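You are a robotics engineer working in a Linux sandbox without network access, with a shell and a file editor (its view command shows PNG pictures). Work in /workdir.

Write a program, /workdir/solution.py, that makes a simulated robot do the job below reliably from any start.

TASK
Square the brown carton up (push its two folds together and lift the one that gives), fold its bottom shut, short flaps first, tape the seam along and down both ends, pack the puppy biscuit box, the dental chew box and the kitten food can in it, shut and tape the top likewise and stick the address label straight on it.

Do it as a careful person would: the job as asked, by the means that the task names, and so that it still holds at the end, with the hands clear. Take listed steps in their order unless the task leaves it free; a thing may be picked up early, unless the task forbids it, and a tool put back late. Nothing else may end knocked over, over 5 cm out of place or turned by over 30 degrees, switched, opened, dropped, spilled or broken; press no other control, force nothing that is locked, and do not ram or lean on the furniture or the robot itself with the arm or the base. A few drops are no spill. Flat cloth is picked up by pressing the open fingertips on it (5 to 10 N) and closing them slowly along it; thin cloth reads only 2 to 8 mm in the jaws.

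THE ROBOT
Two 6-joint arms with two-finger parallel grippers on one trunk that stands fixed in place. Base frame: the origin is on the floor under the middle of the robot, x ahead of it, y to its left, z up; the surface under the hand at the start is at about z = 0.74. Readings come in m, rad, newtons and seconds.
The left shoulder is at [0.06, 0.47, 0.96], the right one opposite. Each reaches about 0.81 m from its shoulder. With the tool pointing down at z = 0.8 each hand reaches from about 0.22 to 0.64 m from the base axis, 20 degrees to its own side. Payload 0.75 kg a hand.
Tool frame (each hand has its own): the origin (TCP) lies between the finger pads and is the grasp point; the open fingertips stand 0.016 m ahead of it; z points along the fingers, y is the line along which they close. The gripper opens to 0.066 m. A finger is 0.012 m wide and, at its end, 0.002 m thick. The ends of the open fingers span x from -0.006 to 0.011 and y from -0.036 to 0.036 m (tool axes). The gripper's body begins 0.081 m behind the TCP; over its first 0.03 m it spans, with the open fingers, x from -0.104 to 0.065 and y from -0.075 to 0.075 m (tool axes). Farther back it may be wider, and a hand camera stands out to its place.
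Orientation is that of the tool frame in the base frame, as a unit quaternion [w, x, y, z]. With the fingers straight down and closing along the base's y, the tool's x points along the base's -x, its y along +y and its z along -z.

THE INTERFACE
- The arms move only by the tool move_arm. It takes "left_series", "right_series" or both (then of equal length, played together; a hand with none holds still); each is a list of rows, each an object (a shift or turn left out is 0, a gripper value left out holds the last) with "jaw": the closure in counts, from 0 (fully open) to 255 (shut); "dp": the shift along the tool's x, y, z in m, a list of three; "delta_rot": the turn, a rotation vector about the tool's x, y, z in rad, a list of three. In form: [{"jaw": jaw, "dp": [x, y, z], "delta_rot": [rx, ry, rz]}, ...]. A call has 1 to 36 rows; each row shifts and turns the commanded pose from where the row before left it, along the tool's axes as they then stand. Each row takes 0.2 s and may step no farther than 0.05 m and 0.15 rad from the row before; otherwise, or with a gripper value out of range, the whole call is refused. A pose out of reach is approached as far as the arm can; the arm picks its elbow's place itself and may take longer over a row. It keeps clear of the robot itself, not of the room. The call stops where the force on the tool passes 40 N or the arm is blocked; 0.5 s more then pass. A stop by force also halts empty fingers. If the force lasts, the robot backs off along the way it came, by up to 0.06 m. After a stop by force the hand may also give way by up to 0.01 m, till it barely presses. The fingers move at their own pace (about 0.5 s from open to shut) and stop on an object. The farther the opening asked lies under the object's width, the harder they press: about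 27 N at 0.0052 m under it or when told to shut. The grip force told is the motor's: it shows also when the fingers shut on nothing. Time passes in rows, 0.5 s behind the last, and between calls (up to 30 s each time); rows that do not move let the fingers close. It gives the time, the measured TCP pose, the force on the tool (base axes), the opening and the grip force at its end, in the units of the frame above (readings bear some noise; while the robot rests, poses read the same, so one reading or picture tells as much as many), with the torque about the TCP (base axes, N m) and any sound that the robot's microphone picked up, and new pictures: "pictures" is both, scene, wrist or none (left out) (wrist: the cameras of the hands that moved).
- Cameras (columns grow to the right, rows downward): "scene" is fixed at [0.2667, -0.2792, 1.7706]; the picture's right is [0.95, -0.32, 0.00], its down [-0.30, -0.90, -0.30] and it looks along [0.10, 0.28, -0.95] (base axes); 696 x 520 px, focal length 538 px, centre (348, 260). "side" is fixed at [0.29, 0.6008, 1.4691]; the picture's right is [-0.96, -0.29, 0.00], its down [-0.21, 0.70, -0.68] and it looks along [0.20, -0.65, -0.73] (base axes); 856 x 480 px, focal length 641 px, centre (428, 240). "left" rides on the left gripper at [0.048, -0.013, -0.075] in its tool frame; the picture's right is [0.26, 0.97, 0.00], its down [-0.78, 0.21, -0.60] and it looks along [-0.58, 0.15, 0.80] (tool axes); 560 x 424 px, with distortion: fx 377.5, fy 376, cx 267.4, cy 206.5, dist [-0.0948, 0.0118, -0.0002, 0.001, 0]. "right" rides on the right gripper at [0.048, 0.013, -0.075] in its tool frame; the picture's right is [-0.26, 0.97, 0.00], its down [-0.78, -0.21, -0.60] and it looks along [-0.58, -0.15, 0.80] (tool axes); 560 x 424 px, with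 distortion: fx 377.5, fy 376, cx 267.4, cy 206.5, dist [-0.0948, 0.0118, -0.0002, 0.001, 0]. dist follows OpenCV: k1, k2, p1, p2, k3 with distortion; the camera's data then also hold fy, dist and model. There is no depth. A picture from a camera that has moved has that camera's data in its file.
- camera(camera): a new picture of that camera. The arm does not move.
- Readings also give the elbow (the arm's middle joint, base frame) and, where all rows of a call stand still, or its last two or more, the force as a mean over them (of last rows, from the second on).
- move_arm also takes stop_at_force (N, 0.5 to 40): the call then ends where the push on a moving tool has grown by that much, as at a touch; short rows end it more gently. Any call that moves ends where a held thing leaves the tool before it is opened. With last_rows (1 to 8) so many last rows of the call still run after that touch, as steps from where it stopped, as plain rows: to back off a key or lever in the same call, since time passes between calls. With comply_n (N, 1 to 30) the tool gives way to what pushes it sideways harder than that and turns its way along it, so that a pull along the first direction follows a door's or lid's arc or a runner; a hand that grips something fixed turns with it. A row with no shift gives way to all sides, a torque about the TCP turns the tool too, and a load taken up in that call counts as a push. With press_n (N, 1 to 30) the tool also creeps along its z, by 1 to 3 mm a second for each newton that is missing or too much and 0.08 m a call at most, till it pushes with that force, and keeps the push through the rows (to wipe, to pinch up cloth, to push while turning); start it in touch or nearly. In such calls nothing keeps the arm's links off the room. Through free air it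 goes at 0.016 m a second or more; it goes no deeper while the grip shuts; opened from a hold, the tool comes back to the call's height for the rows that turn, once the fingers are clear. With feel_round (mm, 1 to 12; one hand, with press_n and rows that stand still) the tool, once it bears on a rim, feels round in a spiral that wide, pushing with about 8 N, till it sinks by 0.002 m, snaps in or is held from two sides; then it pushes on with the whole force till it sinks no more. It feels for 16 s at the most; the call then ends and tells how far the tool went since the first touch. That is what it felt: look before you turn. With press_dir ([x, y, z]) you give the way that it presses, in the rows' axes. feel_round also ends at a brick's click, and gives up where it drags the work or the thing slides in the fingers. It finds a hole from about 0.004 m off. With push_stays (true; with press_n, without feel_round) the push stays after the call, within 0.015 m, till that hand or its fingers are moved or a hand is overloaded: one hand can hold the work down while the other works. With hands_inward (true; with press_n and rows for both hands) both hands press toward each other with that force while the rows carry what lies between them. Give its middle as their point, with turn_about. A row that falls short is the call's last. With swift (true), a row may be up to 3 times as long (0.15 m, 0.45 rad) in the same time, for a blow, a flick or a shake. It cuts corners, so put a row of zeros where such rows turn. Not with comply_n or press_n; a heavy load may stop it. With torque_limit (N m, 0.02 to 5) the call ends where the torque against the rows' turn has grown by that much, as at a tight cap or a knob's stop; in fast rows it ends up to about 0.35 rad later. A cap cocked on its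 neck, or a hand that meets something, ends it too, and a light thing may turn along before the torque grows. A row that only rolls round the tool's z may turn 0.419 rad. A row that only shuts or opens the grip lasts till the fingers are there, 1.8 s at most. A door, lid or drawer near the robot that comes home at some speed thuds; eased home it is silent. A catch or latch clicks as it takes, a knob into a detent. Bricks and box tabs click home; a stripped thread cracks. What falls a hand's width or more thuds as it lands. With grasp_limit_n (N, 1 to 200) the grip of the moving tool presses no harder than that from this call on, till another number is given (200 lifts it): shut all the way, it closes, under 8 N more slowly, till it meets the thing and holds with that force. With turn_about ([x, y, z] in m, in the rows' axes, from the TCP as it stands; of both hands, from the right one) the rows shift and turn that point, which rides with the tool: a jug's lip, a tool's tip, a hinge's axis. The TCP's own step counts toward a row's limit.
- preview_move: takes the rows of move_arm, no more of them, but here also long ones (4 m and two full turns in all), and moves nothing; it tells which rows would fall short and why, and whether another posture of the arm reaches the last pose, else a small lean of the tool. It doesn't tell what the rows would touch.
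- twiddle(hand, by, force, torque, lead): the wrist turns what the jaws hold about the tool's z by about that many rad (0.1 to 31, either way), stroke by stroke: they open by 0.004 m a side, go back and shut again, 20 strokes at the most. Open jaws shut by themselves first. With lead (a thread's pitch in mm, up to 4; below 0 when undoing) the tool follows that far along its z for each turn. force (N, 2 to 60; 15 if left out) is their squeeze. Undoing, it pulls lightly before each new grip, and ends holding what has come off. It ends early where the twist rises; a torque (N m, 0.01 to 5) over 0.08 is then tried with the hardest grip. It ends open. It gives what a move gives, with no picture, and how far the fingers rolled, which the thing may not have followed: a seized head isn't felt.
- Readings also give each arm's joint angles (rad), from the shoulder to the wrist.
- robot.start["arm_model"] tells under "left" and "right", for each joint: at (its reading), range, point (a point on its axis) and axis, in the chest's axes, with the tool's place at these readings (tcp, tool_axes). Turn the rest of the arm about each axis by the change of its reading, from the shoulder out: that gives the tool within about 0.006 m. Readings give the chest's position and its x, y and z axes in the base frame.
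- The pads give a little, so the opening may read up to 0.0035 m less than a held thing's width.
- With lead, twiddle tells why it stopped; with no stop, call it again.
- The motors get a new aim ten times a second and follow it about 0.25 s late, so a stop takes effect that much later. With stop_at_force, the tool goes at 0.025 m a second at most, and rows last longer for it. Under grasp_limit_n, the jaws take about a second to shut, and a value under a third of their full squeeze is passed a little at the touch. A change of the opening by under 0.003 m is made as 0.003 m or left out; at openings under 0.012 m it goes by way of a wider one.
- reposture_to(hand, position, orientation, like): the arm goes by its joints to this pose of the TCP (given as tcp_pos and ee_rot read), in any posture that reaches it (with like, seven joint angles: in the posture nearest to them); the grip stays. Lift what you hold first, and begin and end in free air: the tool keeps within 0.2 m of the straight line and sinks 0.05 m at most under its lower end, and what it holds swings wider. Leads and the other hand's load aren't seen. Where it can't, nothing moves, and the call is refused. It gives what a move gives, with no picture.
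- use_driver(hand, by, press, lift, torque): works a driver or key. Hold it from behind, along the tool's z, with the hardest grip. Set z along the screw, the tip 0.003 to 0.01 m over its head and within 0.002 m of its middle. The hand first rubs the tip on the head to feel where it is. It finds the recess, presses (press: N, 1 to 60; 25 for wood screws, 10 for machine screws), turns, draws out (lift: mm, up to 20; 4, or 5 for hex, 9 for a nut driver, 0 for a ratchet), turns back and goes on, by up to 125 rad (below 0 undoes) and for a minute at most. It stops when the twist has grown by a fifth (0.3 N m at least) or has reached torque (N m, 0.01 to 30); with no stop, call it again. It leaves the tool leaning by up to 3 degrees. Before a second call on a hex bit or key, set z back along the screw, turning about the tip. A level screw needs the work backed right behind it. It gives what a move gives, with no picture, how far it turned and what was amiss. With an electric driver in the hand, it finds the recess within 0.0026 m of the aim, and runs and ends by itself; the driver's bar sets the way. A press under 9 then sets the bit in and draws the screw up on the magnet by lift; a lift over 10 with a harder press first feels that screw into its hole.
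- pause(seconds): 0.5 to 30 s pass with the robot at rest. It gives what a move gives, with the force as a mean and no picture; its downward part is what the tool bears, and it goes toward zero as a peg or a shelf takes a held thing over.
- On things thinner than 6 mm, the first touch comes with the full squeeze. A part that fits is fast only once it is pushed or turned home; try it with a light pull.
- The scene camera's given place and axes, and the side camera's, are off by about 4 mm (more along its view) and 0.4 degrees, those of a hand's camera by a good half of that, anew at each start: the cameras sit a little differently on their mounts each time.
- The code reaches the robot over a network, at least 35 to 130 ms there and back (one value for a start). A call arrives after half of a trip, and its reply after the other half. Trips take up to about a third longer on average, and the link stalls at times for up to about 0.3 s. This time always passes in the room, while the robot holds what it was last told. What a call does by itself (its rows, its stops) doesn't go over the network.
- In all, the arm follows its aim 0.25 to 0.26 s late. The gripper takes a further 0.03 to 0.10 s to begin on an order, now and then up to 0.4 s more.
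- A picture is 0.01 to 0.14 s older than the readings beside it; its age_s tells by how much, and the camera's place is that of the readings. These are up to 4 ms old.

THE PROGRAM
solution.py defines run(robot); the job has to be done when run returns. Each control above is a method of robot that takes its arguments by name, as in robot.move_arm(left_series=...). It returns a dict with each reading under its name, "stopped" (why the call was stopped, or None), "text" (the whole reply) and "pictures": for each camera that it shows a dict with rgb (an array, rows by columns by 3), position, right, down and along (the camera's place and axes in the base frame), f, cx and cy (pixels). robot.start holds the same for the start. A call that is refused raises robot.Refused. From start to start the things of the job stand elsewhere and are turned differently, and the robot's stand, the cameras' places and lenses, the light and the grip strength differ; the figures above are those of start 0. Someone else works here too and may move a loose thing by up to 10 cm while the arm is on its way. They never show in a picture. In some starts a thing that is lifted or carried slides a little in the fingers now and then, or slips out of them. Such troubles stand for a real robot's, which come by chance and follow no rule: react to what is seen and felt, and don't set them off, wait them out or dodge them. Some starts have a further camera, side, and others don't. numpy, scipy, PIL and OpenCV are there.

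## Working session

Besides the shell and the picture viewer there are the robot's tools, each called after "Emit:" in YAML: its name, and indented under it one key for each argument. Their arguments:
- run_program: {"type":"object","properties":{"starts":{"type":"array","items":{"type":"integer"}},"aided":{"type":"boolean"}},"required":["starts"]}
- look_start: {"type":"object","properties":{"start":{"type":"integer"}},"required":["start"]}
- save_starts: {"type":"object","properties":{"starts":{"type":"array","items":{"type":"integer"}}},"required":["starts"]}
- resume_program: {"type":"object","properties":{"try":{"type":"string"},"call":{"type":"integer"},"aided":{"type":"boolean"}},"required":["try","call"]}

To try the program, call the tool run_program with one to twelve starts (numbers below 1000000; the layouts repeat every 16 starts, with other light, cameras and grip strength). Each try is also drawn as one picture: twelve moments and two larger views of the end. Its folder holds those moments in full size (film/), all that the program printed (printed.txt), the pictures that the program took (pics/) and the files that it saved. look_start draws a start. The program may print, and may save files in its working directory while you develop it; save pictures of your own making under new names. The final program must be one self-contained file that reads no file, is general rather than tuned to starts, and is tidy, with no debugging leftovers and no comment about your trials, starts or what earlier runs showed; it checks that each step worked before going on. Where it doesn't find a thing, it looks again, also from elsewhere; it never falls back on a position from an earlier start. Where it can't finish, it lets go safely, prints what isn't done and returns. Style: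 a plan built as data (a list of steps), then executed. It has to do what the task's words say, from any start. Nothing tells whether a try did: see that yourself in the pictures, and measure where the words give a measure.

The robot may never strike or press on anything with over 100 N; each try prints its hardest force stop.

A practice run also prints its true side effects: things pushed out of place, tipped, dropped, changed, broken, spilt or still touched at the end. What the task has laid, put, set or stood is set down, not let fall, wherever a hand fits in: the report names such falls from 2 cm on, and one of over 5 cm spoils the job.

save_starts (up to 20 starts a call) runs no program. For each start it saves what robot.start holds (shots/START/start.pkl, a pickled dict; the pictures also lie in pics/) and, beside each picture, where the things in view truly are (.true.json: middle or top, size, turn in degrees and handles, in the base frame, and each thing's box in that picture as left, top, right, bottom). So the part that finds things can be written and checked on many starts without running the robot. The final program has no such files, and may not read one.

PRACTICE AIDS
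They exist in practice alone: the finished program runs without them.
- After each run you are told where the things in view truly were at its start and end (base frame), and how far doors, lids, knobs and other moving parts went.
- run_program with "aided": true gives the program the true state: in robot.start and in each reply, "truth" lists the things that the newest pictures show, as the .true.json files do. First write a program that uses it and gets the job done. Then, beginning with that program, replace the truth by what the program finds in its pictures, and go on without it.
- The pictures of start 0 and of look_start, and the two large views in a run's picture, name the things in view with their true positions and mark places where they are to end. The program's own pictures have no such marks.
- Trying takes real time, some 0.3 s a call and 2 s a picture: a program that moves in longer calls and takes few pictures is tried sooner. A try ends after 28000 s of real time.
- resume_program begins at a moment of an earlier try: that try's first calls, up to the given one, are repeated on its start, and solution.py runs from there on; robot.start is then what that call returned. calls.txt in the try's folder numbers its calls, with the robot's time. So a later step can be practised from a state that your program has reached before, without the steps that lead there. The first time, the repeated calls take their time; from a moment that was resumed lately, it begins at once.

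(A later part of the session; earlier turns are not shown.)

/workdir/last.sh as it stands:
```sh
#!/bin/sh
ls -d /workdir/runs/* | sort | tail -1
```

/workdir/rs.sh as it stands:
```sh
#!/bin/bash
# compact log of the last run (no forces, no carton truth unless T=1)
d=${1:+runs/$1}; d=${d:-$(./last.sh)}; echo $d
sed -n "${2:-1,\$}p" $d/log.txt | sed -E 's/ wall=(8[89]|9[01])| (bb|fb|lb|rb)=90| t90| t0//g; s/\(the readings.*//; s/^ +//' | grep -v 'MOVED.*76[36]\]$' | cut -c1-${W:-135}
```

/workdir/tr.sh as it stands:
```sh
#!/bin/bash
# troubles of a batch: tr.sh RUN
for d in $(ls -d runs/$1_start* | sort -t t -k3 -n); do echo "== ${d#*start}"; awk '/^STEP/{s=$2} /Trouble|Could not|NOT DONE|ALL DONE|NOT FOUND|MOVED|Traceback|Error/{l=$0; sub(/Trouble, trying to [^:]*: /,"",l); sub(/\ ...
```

```bash
cd /workdir && ./tr.sh 136 | cut -c1-220 | head -80; wc -l src/*
```

```text
== 1
  1:16    MOVED [36] puppy biscuit box [483,84,759]->[432,115,759]
  1:29 the carton tilts and does not open.
  1:45    MOVED [71] red tape gun [474,-515,769]->[469,-536,769]
  1:47 a fingertip slipped off the carton's fold.
  1:67    MOVED [96] puppy biscuit box [434,116,759]->[433,152,759]
  14:456 ALL DONE
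  checks 1x3 12x1 13x1
== 34
  1:23    MOVED [45] dental chew box [390,28,756]->[366,42,756]
  1:33 a fingertip slipped off the carton's fold.
  1:49 a fingertip slipped off the carton's fold.
  7:255 a move was stopped (stopped in row 12 (right hand): the held thing left the tool; the commanded pose is n
  7:266   see[368] puppy biscui q0.26/3 NOT FOUND C[353,-283,830] y-178 t103 wall=88 bb=90 fb=90 lb=90 rb=90 
  7:271 something is in the way of the puppy biscuit box.
  7:284 something is in the way of the puppy biscuit box.
  7:297 something is in the way of the puppy biscuit box.
  7:310 something is in the way of the puppy biscuit box.
  7:317 NOT DONE pack the puppy biscuit box
  checks 1x3 5x1 7x5
== 40
  14:353 ALL DONE
  checks 1x1
== 43
  13:324 a move was stopped (stopped in row 14 (left hand): the held thing left the tool; the commanded pose is no
  14:351 ALL DONE
  checks 1x1 13x1
== 100
  1:23    MOVED [45] puppy biscuit box [468,214,759]->[438,233,759]
  1:35 a fingertip slipped off the carton's fold.
  1:52 a move was stopped (stopped in row 4 (right hand): the arm was blocked; the commanded pose is now the mea
  1:57    MOVED [88] red tape gun [476,-392,769]->[479,-422,769]
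  6:183 the carton is not between the hands.
  14:403 ALL DONE
  checks 1x3
== 102
  1:16    MOVED [36] puppy biscuit box [404,31,758]->[389,54,759]
  6:140 the carton is not between the hands.
  14:343 ALL DONE
  checks 1x1
== 106
  1:19 a move was stopped (stopped in row 4 (left hand): the arm was blocked; the commanded pose is now the meas
  1:43 a move was stopped (stopped in row 4 (right hand): the arm was blocked; the commanded pose is now the mea
  1:47   see[74] brown carton q0.41/4 NOT FOUND C[412,-131,786] y-89 t10 wall=2.0 
  1:48    MOVED [80] red tape gun [440,-529,769]->[439,-545,769]
  6:173 the carton is not between the hands.
  14:375 ALL DONE
  checks 1x3
== 108
  1:17    MOVED [40] kitten food can [282,23,759]->[327,46,759]
  1:21    MOVED [45] kitten food can [327,46,759]->[317,58,759]
  1:25 a fingertip slipped off the carton's fold.
  1:42 a move was stopped (stopped in row 4 (right hand): the arm was blocked; the commanded pose is now the mea
  1:59    MOVED [89] kitten food can [311,61,759]->[324,50,759]
  6:177 the carton is not between the hands.
  7:198    MOVED [273] puppy biscuit box [432,142,758]->[398,144,759]
  7:210 a move was stopped (stopped in row 1 (left hand): the held thing left the tool; the commanded pose is now
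  7:228 a move was stopped (stopped in row 5 (left hand): the held thing left the tool; the commanded pose is now
  7:246 a move was stopped (stopped in row 5 (left hand): the held thing left the tool; the commanded pose is now
  11:381    MOVED [520] kitten food can [424,-135,766]->[382,-77,765]
  14:460 ALL DONE
  checks 1x3 7x3
== 110
  2:43    MOVED [77] red tape gun [458,-516,772]->[473,-533,772]
  2:46 a move was stopped (stopped in row 3 (right hand): the force on the tool passed its limit at 43 N 
  10:269    MOVED [380] puppy biscuit box [404,-297,766]->[338,-177,767]
  10:271    MOVED [380] kitten food can [347,-221,766]->[413,-119,767]
  14:406 ALL DONE
  checks 1x1 2x1 12x1
== 111
  5:110 a move was stopped (stopped in row 5 (right hand): the held thing left the tool; the commanded pose is no
  12:303 a move was stopped (stopped in row 5 (right hand): the held thing left the tool; the commanded pose is no
  14:371 the robot refused a move (it found no way there; nothing moved).
  14:389 ALL DONE
  checks 1x1 12x1 14x1
== 114
  1:23    MOVED [45] dental chew box [390,28,756]->[367,42,756]
  1:27 the arms have no room for squaring.
  1:43 a fingertip slipped off the carton's fold.
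  1:59 a fingertip slipped off the carton's fold.
   164 src/a_base.py
   367 src/b_arm.py
   202 src/c_eyes.py
   375 src/d_things.py
   316 src/e_job.py
   539 src/f_scripts.py
   359 src/g_steps.py
  2322 total
```

```bash
cd /workdir && ./tr.sh 136 | cut -c1-260 | tail -22; echo; ./rs.sh 136_start34 215,330 | cut -c1-260
```

```text
  14:406 ALL DONE
  checks 1x1 2x1 12x1
== 111
  5:110 a move was stopped (stopped in row 5 (right hand): the held thing left the tool; the commanded pose is no
  12:303 a move was stopped (stopped in row 5 (right hand): the held thing left the tool; the commanded pose is no
  14:371 the robot refused a move (it found no way there; nothing moved).
  14:389 ALL DONE
  checks 1x1 12x1 14x1
== 114
  1:23    MOVED [45] dental chew box [390,28,756]->[367,42,756]
  1:27 the arms have no room for squaring.
  1:43 a fingertip slipped off the carton's fold.
  1:59 a fingertip slipped off the carton's fold.
  6:198 the carton is not between the hands.
  14:402 ALL DONE
  checks 1x4
== 115
  1:18    MOVED [40] red tape gun [474,-545,769]->[474,-570,769]
  1:20 a fingertip slipped off the carton's fold.
  1:40    MOVED [65] puppy biscuit box [409,69,758]->[406,101,759]
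  5:243 NOT DONE tape the bottom
  checks 1x2 5x3

runs/136_start34
.[298] l[394,-63,928] m[3,1,4] F[8,6,-2] w0 r[336,-234,932] m[1,6,-1] F[-5,-9,1] w60 C[350,-226,946] y-18 t91  
.[299] l[391,-69,928] m[4,0,4] F[8,5,-2] w0 r[339,-242,932] m[1,6,-1] F[-5,-8,1] w60 C[355,-234,943] y-16  
.[300] l[387,-75,924] m[3,1,6] F[7,5,-1] w0 r[341,-250,928] m[2,6,0] F[-3,-10,0] w60 C[360,-242,936] y-14  
.[301] l[384,-81,908] m[4,1,3] F[4,8,1] w0 r[343,-257,912] m[1,6,0] F[-2,-9,0] w60 C[364,-250,917] y-15  
.[302] l[380,-88,898] m[5,1,3] F[4,8,0] w0 r[346,-265,903] m[0,7,0] F[-2,-8,1] w60 C[366,-257,904] y-100 t91  
.[303] l[377,-94,898] m[7,2,5] F[7,6,-3] w0 r[348,-273,903] m[-2,7,1] F[-1,-8,-4] w60 C[366,-264,901] y180 t94  
.[304] l[374,-101,898] m[9,3,3] F[7,6,-2] w0 r[350,-280,903] m[-2,7,2] F[-3,-9,-3] w60 C[368,-271,898] y177 t95  
.[305] l[370,-108,892] m[9,3,2] F[2,10,1] w0 r[353,-287,897] m[0,6,1] F[-2,-9,-2] w60 C[369,-278,889] y178 t96  
.[306] l[367,-115,877] m[7,2,0] F[2,10,0] w0 r[355,-295,882] m[1,5,0] F[-4,-9,1] w60 C[328,-286,834] y176 t96 bt=4  
.[307] l[363,-121,854] m[7,2,3] F[1,9,1] w0 r[358,-302,859] m[1,4,0] F[-2,-9,0] w60 C[342,-297,817] y179 t98 bt=6  
.[308] l[360,-129,827] m[11,1,12] F[-3,17,7] w0 r[360,-309,831] m[1,4,-1] F[-2,-10,2] w60 C[347,-298,792] y-180  
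.[309] l[360,-129,803] m[16,-5,34] F[-5,25,18] w0 r[360,-309,807] m[4,-2,-1] F[-1,-16,2] w60 C[348,-304,792] y179  
.[310] l[360,-108,803] m[0,-3,5] F[4,-4,-3] w0 r[360,-329,807] m[0,5,0] F[-2,1,1] w60 C[348,-302,792] y-179  
.[311] l[360,-89,903] m[0,-3,4] F[3,-4,-2] w0 r[360,-349,907] m[2,5,1] F[0,0,-2] w60 C[348,-302,792] y-179  
see[316] brown carton q0.76/5 [337,-217] [1,90,1,2,2,1] err[-7,-3,1] 0.0 | C[348,-302,792] y-179 
STEP 7 pack the puppy biscuit box [316] t=782.4
see[320] puppy biscui q0.67/1 [416,117] -157 err[-6,-4] -0.6 z0.759
plan passing_over 0.4 along:0.02 x:0.32 yaw:30
plan passing_over 0.4 along:0.02 x:0.32 yaw:30
see[322] puppy biscui q0.78/1 [419,116] -156 err[-3,-5] -0.2 z0.759
.[323] l[401,108,810] m[0,-1,2] F[1,-1,1] w66 C[348,-302,792] y-179  
.[324] l[401,108,787] m[-1,0,0] F[1,-1,2] w66 C[348,-302,792] y-179  
.[325] l[401,108,765] m[-1,-1,0] F[0,-1,0] w66 C[348,-302,792] y-179  
.[326] l[401,108,755] m[0,0,0] F[0,0,1] w66 C[348,-302,792] y-179  
.[327] l[401,108,755] m[-1,0,-1] F[-1,0,8] w50 C[348,-302,792] y-179  
.[328] l[401,108,820] m[2,1,3] F[1,-1,-2] w50 C[348,-302,792] y-179  
.[331] l[337,-30,755] m[0,-1,0] F[1,-1,-1] w50 C[348,-302,792] y-179  
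.[332] l[337,-30,755] m[0,1,-3] F[1,-2,1] w64 C[348,-302,792] y-179  
.[333] l[337,-30,825] m[0,-1,2] F[0,1,-1] w64 C[348,-302,792] y-179  
see[337] brown carton q0.83/1 [336,-219] [1,90,1,1,2,3] err[-8,-4,1] 0.3 | C[348,-302,792] y-179 
plan packing 0.1 
plan packing 0.0 
see[339] puppy biscui q0.80/1 [322,-39] 29 err[-4,-3] -0.9 z0.759
.[340] r[322,-39,810] m[3,1,2] F[0,0,1] w66 C[348,-302,792] y-179  
.[341] r[322,-39,787] m[1,-1,-1] F[0,-1,2] w66 C[348,-302,792] y-179  
.[342] r[322,-39,765] m[0,0,0] F[0,-1,2] w66 C[348,-302,792] y-179  
.[343] r[322,-39,755] m[0,0,1] F[1,1,0] w66 C[348,-302,792] y-179  
.[344] r[322,-39,755] m[-1,-1,-2] F[0,-1,1] w50 C[348,-302,792] y-179  
.[345] r[322,-39,820] m[2,2,2] F[1,1,-3] w50 C[348,-302,792] y-179  
TXT 346 stopped in row 12 (right hand): the held thing left the tool; the commanded pose is now the measured one
Trouble, trying to pack the puppy biscuit box: a move was stopped (stopped in row 12 (right hand): the held thing left the tool; the co
.[347]  C[348,-302,792] y-179  thud
.[348]  C[348,-302,792] y-179  
.[349] l[204,160,1168] m[-2,0,4] F[-2,1,-2] w64 r[386,-75,1101] m[0,-1,11] F[-1,-4,-2] w0 C[348,-302,792] y-179  
see[351] brown carton q0.86/1 [337,-218] [1,90,0,2,0,2] err[-8,-3,1] -0.2 | C[348,-302,792] y-179 
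see[358] brown carton q0.77/1 [336,-218] [1,90,0,2,1,2] err[-8,-3,1] -0.2 | C[348,-302,792] y-179 
CHECK FAILED
see[362] puppy biscui q0.86/14 [393,-77] 36 err[-7,-3] -0.2 z0.759
see[366] brown carton q0.82/1 [336,-218] [1,90,1,2,2,2] err[-8,-3,1] 0.1 | C[348,-302,792] y-179 
plan packing 5.1 away:(0, 0.025)
plan packing 4.5 away:(0, 0.025)
see[368] puppy biscui q0.26/3 NOT FOUND C[353,-283,830] y-178 t103 
see[372] puppy biscui q0.63/1 [393,-60] 26 err[-7,-5] 0.9 z0.759
plan packing 3.7 turn:180 pitch:10 away:(0, 0.025)
see[374] puppy biscui q0.76/1 [394,-57] 24 err[-6,-2] -0.7 z0.759
.[375] r[392,-59,810] m[8,5,29] F[-3,-2,24] w66 C[378,-303,795] y-167  
Trouble, trying to pack the puppy biscuit box: something is in the way of the puppy biscuit box.
.[376]  C[377,-303,792] y-167  
.[377]  C[377,-303,792] y-167  
.[378] l[200,136,1182] m[-1,0,-1] F[-2,2,-2] w64 r[400,-54,929] m[-1,1,-1] F[-4,-5,-1] w66 C[377,-303,792] y-167  
see[380] brown carton q0.82/1 [348,-222] [14,90,1,1,-1,1] err[-6,-3,1] 0.9 | C[377,-303,792] y-167 
see[386] brown carton q0.77/1 [347,-222] [13,90,0,1,0,1] err[-8,-2,1] 0.3 | C[377,-303,792] y-167 
CHECK FAILED
see[390] puppy biscui q0.81/3 [393,-59] 25 err[-7,-4] -0.1 z0.759
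see[394] brown carton q0.83/1 [347,-223] [14,90,1,-1,1,2] err[-7,-3,1] 1.2 | C[377,-303,792] y-167 
plan packing 4.8 away:(0, 0.025)
plan packing 4.3 away:(0, 0.025)
see[396] puppy biscui q0.82/1 [395,-59] 24 err[-5,-4] -0.6 z0.759
.[397] r[395,-59,810] m[2,10,30] F[-5,0,29] w66 C[376,-303,796] y-167 t91  
Trouble, trying to pack the puppy biscuit box: something is in the way of the puppy biscuit box.
.[398]  C[374,-303,794] y-168  
.[399]  C[374,-303,794] y-168  
.[400] l[210,150,1173] m[-1,-1,-2] F[-2,1,-3] w64 r[396,-49,950] m[0,-1,2] F[0,1,-1] w66 C[374,-303,792] y-168  
see[402] brown carton q0.82/1 [346,-222] [13,90,0,0,0,1] err[-8,-3,1] 0.6 | C[374,-303,792] y-168 
see[407] brown carton q0.77/1 [346,-221] [12,90,1,1,0,1] err[-8,-3,1] -0.0 | C[374,-303,792] y-168 
CHECK FAILED
see[411] puppy biscui q0.82/3 [393,-59] 25 err[-7,-4] -0.4 z0.759
see[415] brown carton q0.82/1 [346,-222] [13,90,1,-1,1,2] err[-8,-4,1] 0.8 | C[374,-303,792] y-168 
plan packing 4.2 turn:180 pitch:10 along:0.015 away:(0, 0.025)
plan packing 3.7 turn:180 pitch:10 along:0.015 away:(0, 0.025)
see[417] puppy biscui q0.77/1 [394,-57] 24 err[-6,-2] -0.6 z0.759
.[418] r[406,-52,810] m[9,3,26] F[2,3,25] w66 C[375,-302,797] y-168 t91  
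Trouble, trying to pack the puppy biscuit box: something is in the way of the puppy biscuit box.
.[419]  C[375,-303,796] y-168  
.[420]  C[375,-303,796] y-168  
.[421] l[210,152,1174] m[-1,0,-2] F[-2,2,-2] w64 r[414,-49,926] m[1,0,-1] F[-4,-4,-1] w66 C[375,-303,792] y-168  
see[423] brown carton q0.81/1 [347,-221] [13,90,1,0,0,1] err[-8,-2,1] 0.6 | C[375,-303,792] y-168 
see[429] brown carton q0.77/1 [347,-222] [12,90,1,1,1,2] err[-8,-3,1] 0.5 | C[375,-303,792] y-168 
CHECK FAILED
see[433] puppy biscui q0.80/3 [393,-59] 25 err[-7,-4] 0.2 z0.759
see[437] brown carton q0.82/1 [347,-222] [12,90,0,-1,1,2] err[-8,-3,1] 0.5 | C[375,-303,792] y-168 
plan packing 4.0 turn:180 pitch:10 along:0.015 away:(0, 0.025)
plan packing 3.4 turn:180 pitch:10 along:0.015 away:(0, 0.025)
see[439] puppy biscui q0.78/1 [394,-57] 25 err[-6,-2] -0.4 z0.759
.[440] r[405,-52,810] m[6,4,27] F[-4,-4,23] w66 C[374,-301,796] y-169 t91  
Trouble, trying to pack the puppy biscuit box: something is in the way of the puppy biscuit box.
.[441]  C[373,-301,795] y-169  
.[442]  C[373,-301,795] y-169  
.[443] l[210,150,1174] m[0,1,-1] F[-1,1,-2] w64 r[412,-48,927] m[1,-1,-2] F[-3,-3,-1] w66 C[372,-301,792] y-169  
see[445] brown carton q0.82/1 [345,-219] [12,90,0,0,0,1] err[-8,-2,1] 0.6 | C[372,-301,792] y-169 
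see[451] brown carton q0.77/1 [345,-220] [11,90,1,0,1,1] err[-8,-3,1] 0.3 | C[372,-301,792] y-169 
CHECK FAILED
NOT DONE pack the puppy biscuit box
END [451] t=954.4
```

```bash
cd /workdir && cat src/g_steps.py
```

```text
# ---------------------------------------------------------------- the steps

SHORT, LONG_ONES = (4, 6), (5, 7)
UPRIGHT = tuple((k, ()) for k in range(3, 8))
GENTLE_GRIP = 12
END_VIEWS = ((0.29, 0.13, 0.17), (0.25, 0.17, 0.2), (0.22, 0.2, 0.17), (0.22, 0.1, 0.26), (0.15, 0.25, 0.25))
LYING = dict(x=(0.44, 0.46, 0.42, 0.40, 0.38), y=(-0.11, -0.09, -0.13, -0.07, -0.15, -0.04, -0.17, -0.01), yaw=(90, 85, 95))
ACROSS = dict(x=(0.40, 0.42, 0.38, 0.44, 0.36), y=(-0.15, -0.13, -0.17, -0.11, -0.19, -0.09), yaw=(-90, -80, -100, -70))
ASLANT = dict(x=(0.385, 0.40, 0.37, 0.415), y=(-0.13, -0.115, -0.145, -0.16, -0.1, -0.18), yaw=(-26, -22, -31, -18))


def bring(job, places, *writers):
    """Slide the carton to one of some places, unless the scripts can be done well enough where it is."""
    carton = job.carton
    if carton.stance == "lying":
        mover, bearable = dragging, 12
    else:
        mover, bearable = (sliding, 20) if max(carton.state[k] for k in LONG_ONES) > rad(25) else (shifting, 1.5)
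    choices = {name: values for writer in writers for name, values in getattr(writer, "func", writer).options.items()}

    def scripts(there, writers, **values):
        return [leg for writer in writers
                for leg in writer(there, **{name: values[name] for name in getattr(writer, "func", writer).options})]

    def write(x, y, yaw, **values):
        there = carton.at(x, y, rad(yaw))
        return scripts(carton, [functools.partial(mover, goal=there.frame)], **values) + scripts(there, writers, **values)

    best = None
    for again in (False, True, True):
        here = math.inf
        if min(places["yaw"]) - 10 < deg(carton.state[2]) < max(places["yaw"]) + 10:
            here = job.weigh(functools.partial(scripts, carton, writers), choices, (carton,))[0]
        if here < bearable:
            return
        if best is None:
            best, values = job.weigh(write, {**places, **choices, **mover.options}, (carton,))
        if here < 1.3 * best + bearable:
            return
        goal = spot(values["x"], values["y"], rad(values["yaw"]))
        beyond = again * min(0.7, 0.008 / (gap(carton.frame, goal)[0] + 0.001))
        job.do(mover, carton, goal=between(carton.frame, goal, 1 + beyond))
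        carton.move_to(goal)
        job.look(carton)


def nudge(job, good, hand, **choices):
    """Slide a box or can aside, if there is a way to."""
    if job.weigh(functools.partial(nudging, good, hand), {**nudging.options, **choices}, (good,))[0] < 20:
        write = job.approach(good, (hand,), lambda: job.choose(nudging, good, hand=hand, choices=choices))
        job.perform(write()[1:])
        good.state[:2] += write.keywords["far"] * rz(rad(write.keywords["heading"]))[:2, 0]
        job.look(good, (hand,), far=0.3)


def square_up(job):
    carton, bite = job.carton, job.vary(0.008, 0.0065, 0.0095, 0.005)
    if carton.state[3] > rad(130):
        bring(job, LYING, functools.partial(squaring, bite=bite))
        fold = apply(carton.frame, [(LONG / 2, along, 0) for along in np.linspace(-0.05, 0.05, 11)])
        for good in job.goods:
            if Solid(good.parts).distances(fold).min() < 0.045:
                nudge(job, good, "left", heading=(90, 120, 60, 150), far=(0.04, 0.03, 0.06))
    write = job.approach(carton, HANDS, lambda: job.choose(squaring, carton, bite=bite))
    flat, barred = carton.state[3] > rad(174), carton.state[3] > rad(110)
    carton.expect(loose=[(3, (75, 90, 105, 120, 135, 150, 165, 178))])
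    job.perform(write()[1:])
    carton.state[:2] -= barred * write.keywords["slide"] * carton.frame[:2, 0]
    carton.state[3] = rad(125 if flat else 90)
    job.look(carton)


def is_square(job):
    return abs(deg(job.carton.state[3]) - 90) < 7


def tumble(job, writer, stance, turn, **angles):
    """Turn the carton on to another side and see how it has come to stand."""
    carton = job.carton
    write = job.choose(writer, carton)
    try:
        job.perform(write())
    finally:
        carton.doubt()
        carton.stance = stance
        carton.move_to(spot(write.keywords["x"], write.keywords["y"], rad(write.keywords["yaw"] + turn)))
        carton.expect(**angles)
    job.look(carton)


def stand_up(job):
    tumble(job, standing_up, "on flaps", -90, skew=180 - deg(job.carton.state[3]), loose=UPRIGHT)


def turn_over(job):
    tumble(job, turning_over, "on bottom", 0, flaps=(0, 0, 0, 0), loose=UPRIGHT[1:])


def stands(stance):
    return lambda job: job.carton.stance == stance


def fold_short_flaps(job):
    carton = job.carton
    job.things = [thing for thing in job.things if thing not in job.goods or not carton.surrounds(thing.frame[:3, 3])]
    bring(job, ACROSS, folding_short_flaps)
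    job.do(folding_short_flaps, carton)
    carton.expect(flaps=(78, 0, 78, 0), skew=90, loose=[(3, ()), (5, ()), (7, ()), *[(k, (0, 30, 55)) for k in SHORT]])
    job.look(carton)


def short_flaps_lie(job):
    return all(job.carton.state[k] > rad(62) for k in SHORT)


def measure_grip(job):
    """How the gun, which slips round and along as it is lifted, sits in the right hand: see gun_grip."""
    tool, own, views = job.robot.right.pose, job.gun.own + GUN_PLATE, []
    held, middle = Thing(job.gun.name, own, 0), apply(tool @ inv(gun_grip(*GUN_HANGS)), [0.15, 0, 0.029])
    held.shape, held.spread = lambda state: placed(tool @ inv(gun_grip(*state)), own), vec(3, 0.006, 0.003, 1, 0.002)
    for bearing in (180, 140):
        eyes = [middle + far * rz(job.carton.state[2] + rad(bearing + aside)) @ slant(X, Z, up)
                for far in (0.3, 0.26, 0.36) for aside in (0, -12, 12, -24) for up in (20, 32, 8)]
        job.travel(dict(left=job.viewpoint("left", eyes, middle)), dict(left=OPEN))
        views.append(job.eyes.shoot("left"))
    job.views, others = views, [Solid(job.parts())]
    guesses = itertools.product((38, 44, 50, 56), np.arange(0.01, 0.08, 0.012), (0.016, 0.028), [0], [0])
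    state, _, quality = max((refine(held, vec(*guess), views, others) for guess in guesses), key=lambda found: found[1])
    if quality < 0.4:
        raise Failure("the tape gun does not hang in the hand as it should")
    return state


def sealing(job):
    """The scripts that the carton's place has to allow for, however far the gun slips in the hand."""
    return holding_shut, functools.partial(taping, gun=job.gun, grip=gun_grip(*GUN_SAGS))


def fold_long_flaps(job):
    carton = job.carton
    bring(job, ASLANT, folding_long_flaps, *sealing(job))
    job.do(folding_long_flaps, carton)
    carton.expect(flaps=(87, 50, 87, 50), skew=90, loose=[(k, (10, 30)) for k in LONG_ONES])
    job.look(carton)


def long_flaps_lean(job):
    return all(job.carton.state[k] > rad(42) for k in LONG_ONES)


def put_the_gun_back(job):
    gun = job.gun
    job.do(laying_the_gun_down, gun, place=job.gun_place, along=min(job.robot.right.load.grip[0, 3], 0.056))
    gun.move_to(job.gun_place)
    if not job.find(gun, RIGHT):
        job.look(gun, RIGHT)


def tape(job):
    carton, gun, left_at = job.carton, job.gun, job.gun.frame
    bring(job, ASLANT, *sealing(job))
    write = job.approach(gun, RIGHT, lambda: job.choose(taking_the_gun, gun))
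    job.gun_place = gun.frame @ inv(left_at) @ job.gun_place
    job.perform(write()[1:])
    job.do(showing_the_gun, carton, gun)
    job.robot.right.load = Load(gun, grip := gun_grip(*measure_grip(job)))
    job.do(holding_shut, carton)
    carton.expect(flaps=(90, 90, 90, 90), skew=90, loose=[(k, (52,)) for k in LONG_ONES])
    job.confirm(carton, job.eyes.fixed)
    job.do(taping, carton, gun, grip=grip, firmer=job.vary(0, 1.5, 3))
    put_the_gun_back(job)
    K = carton.frame
    job.travel({hand: job.viewpoint(hand, [apply(K, [-side * x, side * y, carton.top + z]) for x, y, z in END_VIEWS],
                                    apply(K, [-side * LONG / 2, 0, carton.top - 0.02])) for hand, side in SIDE.items()},
               dict.fromkeys(HANDS, OPEN))
    if not job.find(carton, [*HANDS, *job.eyes.fixed]):
        job.look(carton)


def is_taped(job):
    """Whether the pictures show the tape, which is yellower than the card, all along the seam and on both ends."""
    carton, end = job.carton, LONG / 2 + BOARD
    places = [(x, carton.top, Z) for x in np.linspace(-0.1, 0.1, 5)]
    places += [(side * end, carton.top - 0.025, side * X) for side in (-1, 1)]
    for x, z, face in places:
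        line, found = apply(carton.frame, [(x, y, z) for y in (-0.06, 0.06, -0.005, 0.005)]), []
        for view in job.views:
            px = view.project(line)[None]
            if sample(view.clear, px).all() and unit(view.T[:3, 3] - line[2]) @ carton.frame[:3, :3] @ face > 0.25:
                _, green, blue = np.log(sample(cv2.blur(view.rgb, (5, 5)), px)[0] + 8.0).T
                found.append(min((green - blue)[2:]) - min((green - blue)[:2]))
        if found and max(found) < 0.15:
            return False
    return True


def get_ready(job, good, hand, writer, *things, **how):
    """Hover over a box or can, which is first slid out if the hand has no room to take it. Returns as Job.approach."""
    if job.weigh(functools.partial(writer, good, *things), {**writer.options, **how["choices"]}, (good, *things))[0] > 8:
        nudge(job, good, hand)
    return job.approach(good, (hand,), lambda: job.choose(writer, good, *things, **how))


def pass_over(job, good, choices):
    carton = job.carton
    if skin(carton.parts, 0.05)[:, 1].max() > -0.11:
        place = job.do(making_room, carton)
        carton.move_to(spot(place["x"], place["y"], 0))
        job.look(carton)
    write = get_ready(job, good, "left", passing_over, choices=choices)
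    job.perform(write()[1:])
    good.move_to(spot(write.keywords["x"], write.keywords["y"], rad(write.keywords["yaw"])))


def put_in(job, good, choices):
    """Take a box or can with the right hand and set it in the carton, which is looked at again from above it."""
    carton = job.carton
    job.look(carton, LEFT, far=0.6, steep=40)
    write = get_ready(job, good, "right", packing, carton, room=0.02, choices=choices)
    over = next(k for k, leg in enumerate(write()) if k and "travel" in leg)
    job.perform(write()[1:over + 1])
    job.confirm(carton, [*LEFT, *job.eyes.fixed])
    job.perform(write()[over:])
    good.lift = 2 * BOARD
    good.move_to(carton.frame @ pose([*write.keywords["slot"], 0]))


def pack(job, k):
    good, carton = job.goods[k], job.carton
    job.look(good, LEFT, far=0.3)
    if is_packed(job, k):
        return
    turns = dict(turn=TURNS[:2] if good.period else TURNS)
    astray = any(is_packed(job, n) and np.linalg.norm(apply(carton.frame, [*other.slot, 0])[:2] - other.state[:2]) > 0.025
                 for n, other in enumerate(job.goods))
    try:
        if solve("right", good.frame @ good_grip(good, 0, 0) @ pose(-0.06 * Z))[0][2] < 0.7:
            pass_over(job, good, turns)
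        put_in(job, good, turns if astray else dict(turns, slot=(good.slot,)))
    except Failure:
        good.fall(good.frame, good.lift)
        raise
    job.look(good, RIGHT, far=0.33, steep=80)
    job.look(carton)


def is_packed(job, k):
    return job.carton.surrounds(job.goods[k].frame[:3, 3])


def take_label(job):
    carton, label = job.carton, job.label
    job.robot.left.load = Load()
    job.look(label, LEFT, far=0.25, steep=65)
    write = job.approach(label, LEFT, lambda: job.choose(labelling, label, carton, deeper=job.vary(0, 0.007, 0.012, -0.005)))
    job.laying = lambda: write()[-3:]
    job.perform(write()[1:-2])


def label_is_off(job):
    """Whether the hand has gone off with the label, and the feeder shows none."""
    points = skin(job.label.parts[:1], 0.01)[None]
    views = [job.eyes.shoot(camera) for camera in job.eyes.fixed]
    return bool(job.robot.left.load.thing) and showing(views, "white", points)[0] < 0.2


def stick_label(job):
    carton = job.carton
    job.stuck = None
    if job.robot.left.opening == SHUT:
        job.look(carton, RIGHT, far=0.45)
        job.perform(job.laying())
    job.do(smoothing, carton)
    job.look(carton)
    stuck = Thing(job.label.name, job.label.own[:1], math.pi)
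    stuck.state, stuck.lift = vec(0, 0, 0), carton.top - FEEDER_HEIGHT
    stuck.move_to(carton.frame @ pose(LABEL_LANE * Y))
    job.look(stuck, far=0.3, steep=70)
    job.stuck = inv(carton.frame) @ stuck.frame


def label_is_straight(job):
    return job.stuck is not None and abs(job.stuck[1, 0]) < 0.1 and abs(job.stuck[1, 3]) < WIDE / 2 - 0.025


Step = namedtuple("Step", "what act done tries grip", defaults=[FULL_GRIP])
SHUTTING = [Step("fold the short flaps of the {}", fold_short_flaps, short_flaps_lie, 3),
            Step("fold the long flaps of the {}", fold_long_flaps, long_flaps_lean, 3),
            Step("tape the {}", tape, is_taped, 3)]
PLAN = [Step("find the things", Job.survey, lambda job: all(thing.parts for thing in job.things), 1),
        Step("square the carton up", square_up, is_square, 8),
        Step("stand the carton up", stand_up, stands("on flaps"), 2),
        *[step._replace(what=step.what.format("bottom")) for step in SHUTTING],
        Step("turn the carton over", turn_over, stands("on bottom"), 2),
        *[Step(f"pack the {name}", functools.partial(pack, k=k), functools.partial(is_packed, k=k), 5, GENTLE_GRIP)
          for k, name in enumerate(("puppy biscuit box", "dental chew box", "kitten food can"))],
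        *[step._replace(what=step.what.format("top")) for step in SHUTTING],
        Step("take the address label", take_label, label_is_off, 4),
        Step("stick the label on", stick_label, label_is_straight, 3)]


def recover(job):
    """Get clear, put back what the hands carry and see where the carton is."""
    job.back_off()
    job.find(job.carton, job.eyes.fixed)
    for hand, arm in job.robot.arm.items():
        thing = arm.load.thing
        if thing is job.gun:
            put_the_gun_back(job)
        elif thing in job.goods:
            job.perform(standing_on_table(thing, hand, arm.load.grip, thing.frame))
    job.look(job.carton)


def let_go(job):
    """Lower what a hand still carries on to whatever is under it, open the hand and lift it."""
    for hand, arm in job.robot.arm.items():
        if arm.load.thing:
            arm.stay()
            while arm.miss[2] < 0.012 and solve(hand, shifted(arm.goal, -0.01 * Z))[1] > 0:
                if not job.robot.move({hand: -0.01 * Z, "speed": 0.005}, may_stop=True):
                    break
            arm.load = Load()
            job.robot.move(dict(jaws={hand: OPEN}, dwell=4), may_stop=True)
    job.back_off()


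def attempt(action, job, what):
    """Run an action. Returns whether it went without trouble."""
    try:
        action(job)
        return True
    except Failure as failure:
        print(f"Trouble, trying to {what}: {failure}.")
        return False


def carry_out(job, step):
    """Do a step until it shows as done. Returns whether it does."""
    job.robot.grip_limit = step.grip
    for retries in range(step.tries):
        job.retries = retries
        if not (attempt(step.act, job, step.what) or any(attempt(recover, job, "recover") for _ in range(3))):
            break
        if step.done(job):
            return True
    return False


def run(robot):
    job = Job(robot)
    for k, step in enumerate(PLAN):
        if not carry_out(job, step):
            attempt(let_go, job, "let go")
            print("Not done: " + "; ".join(rest.what for rest in PLAN[k:]) + ".")
            return
    print("The carton is packed, taped and labelled.")
```

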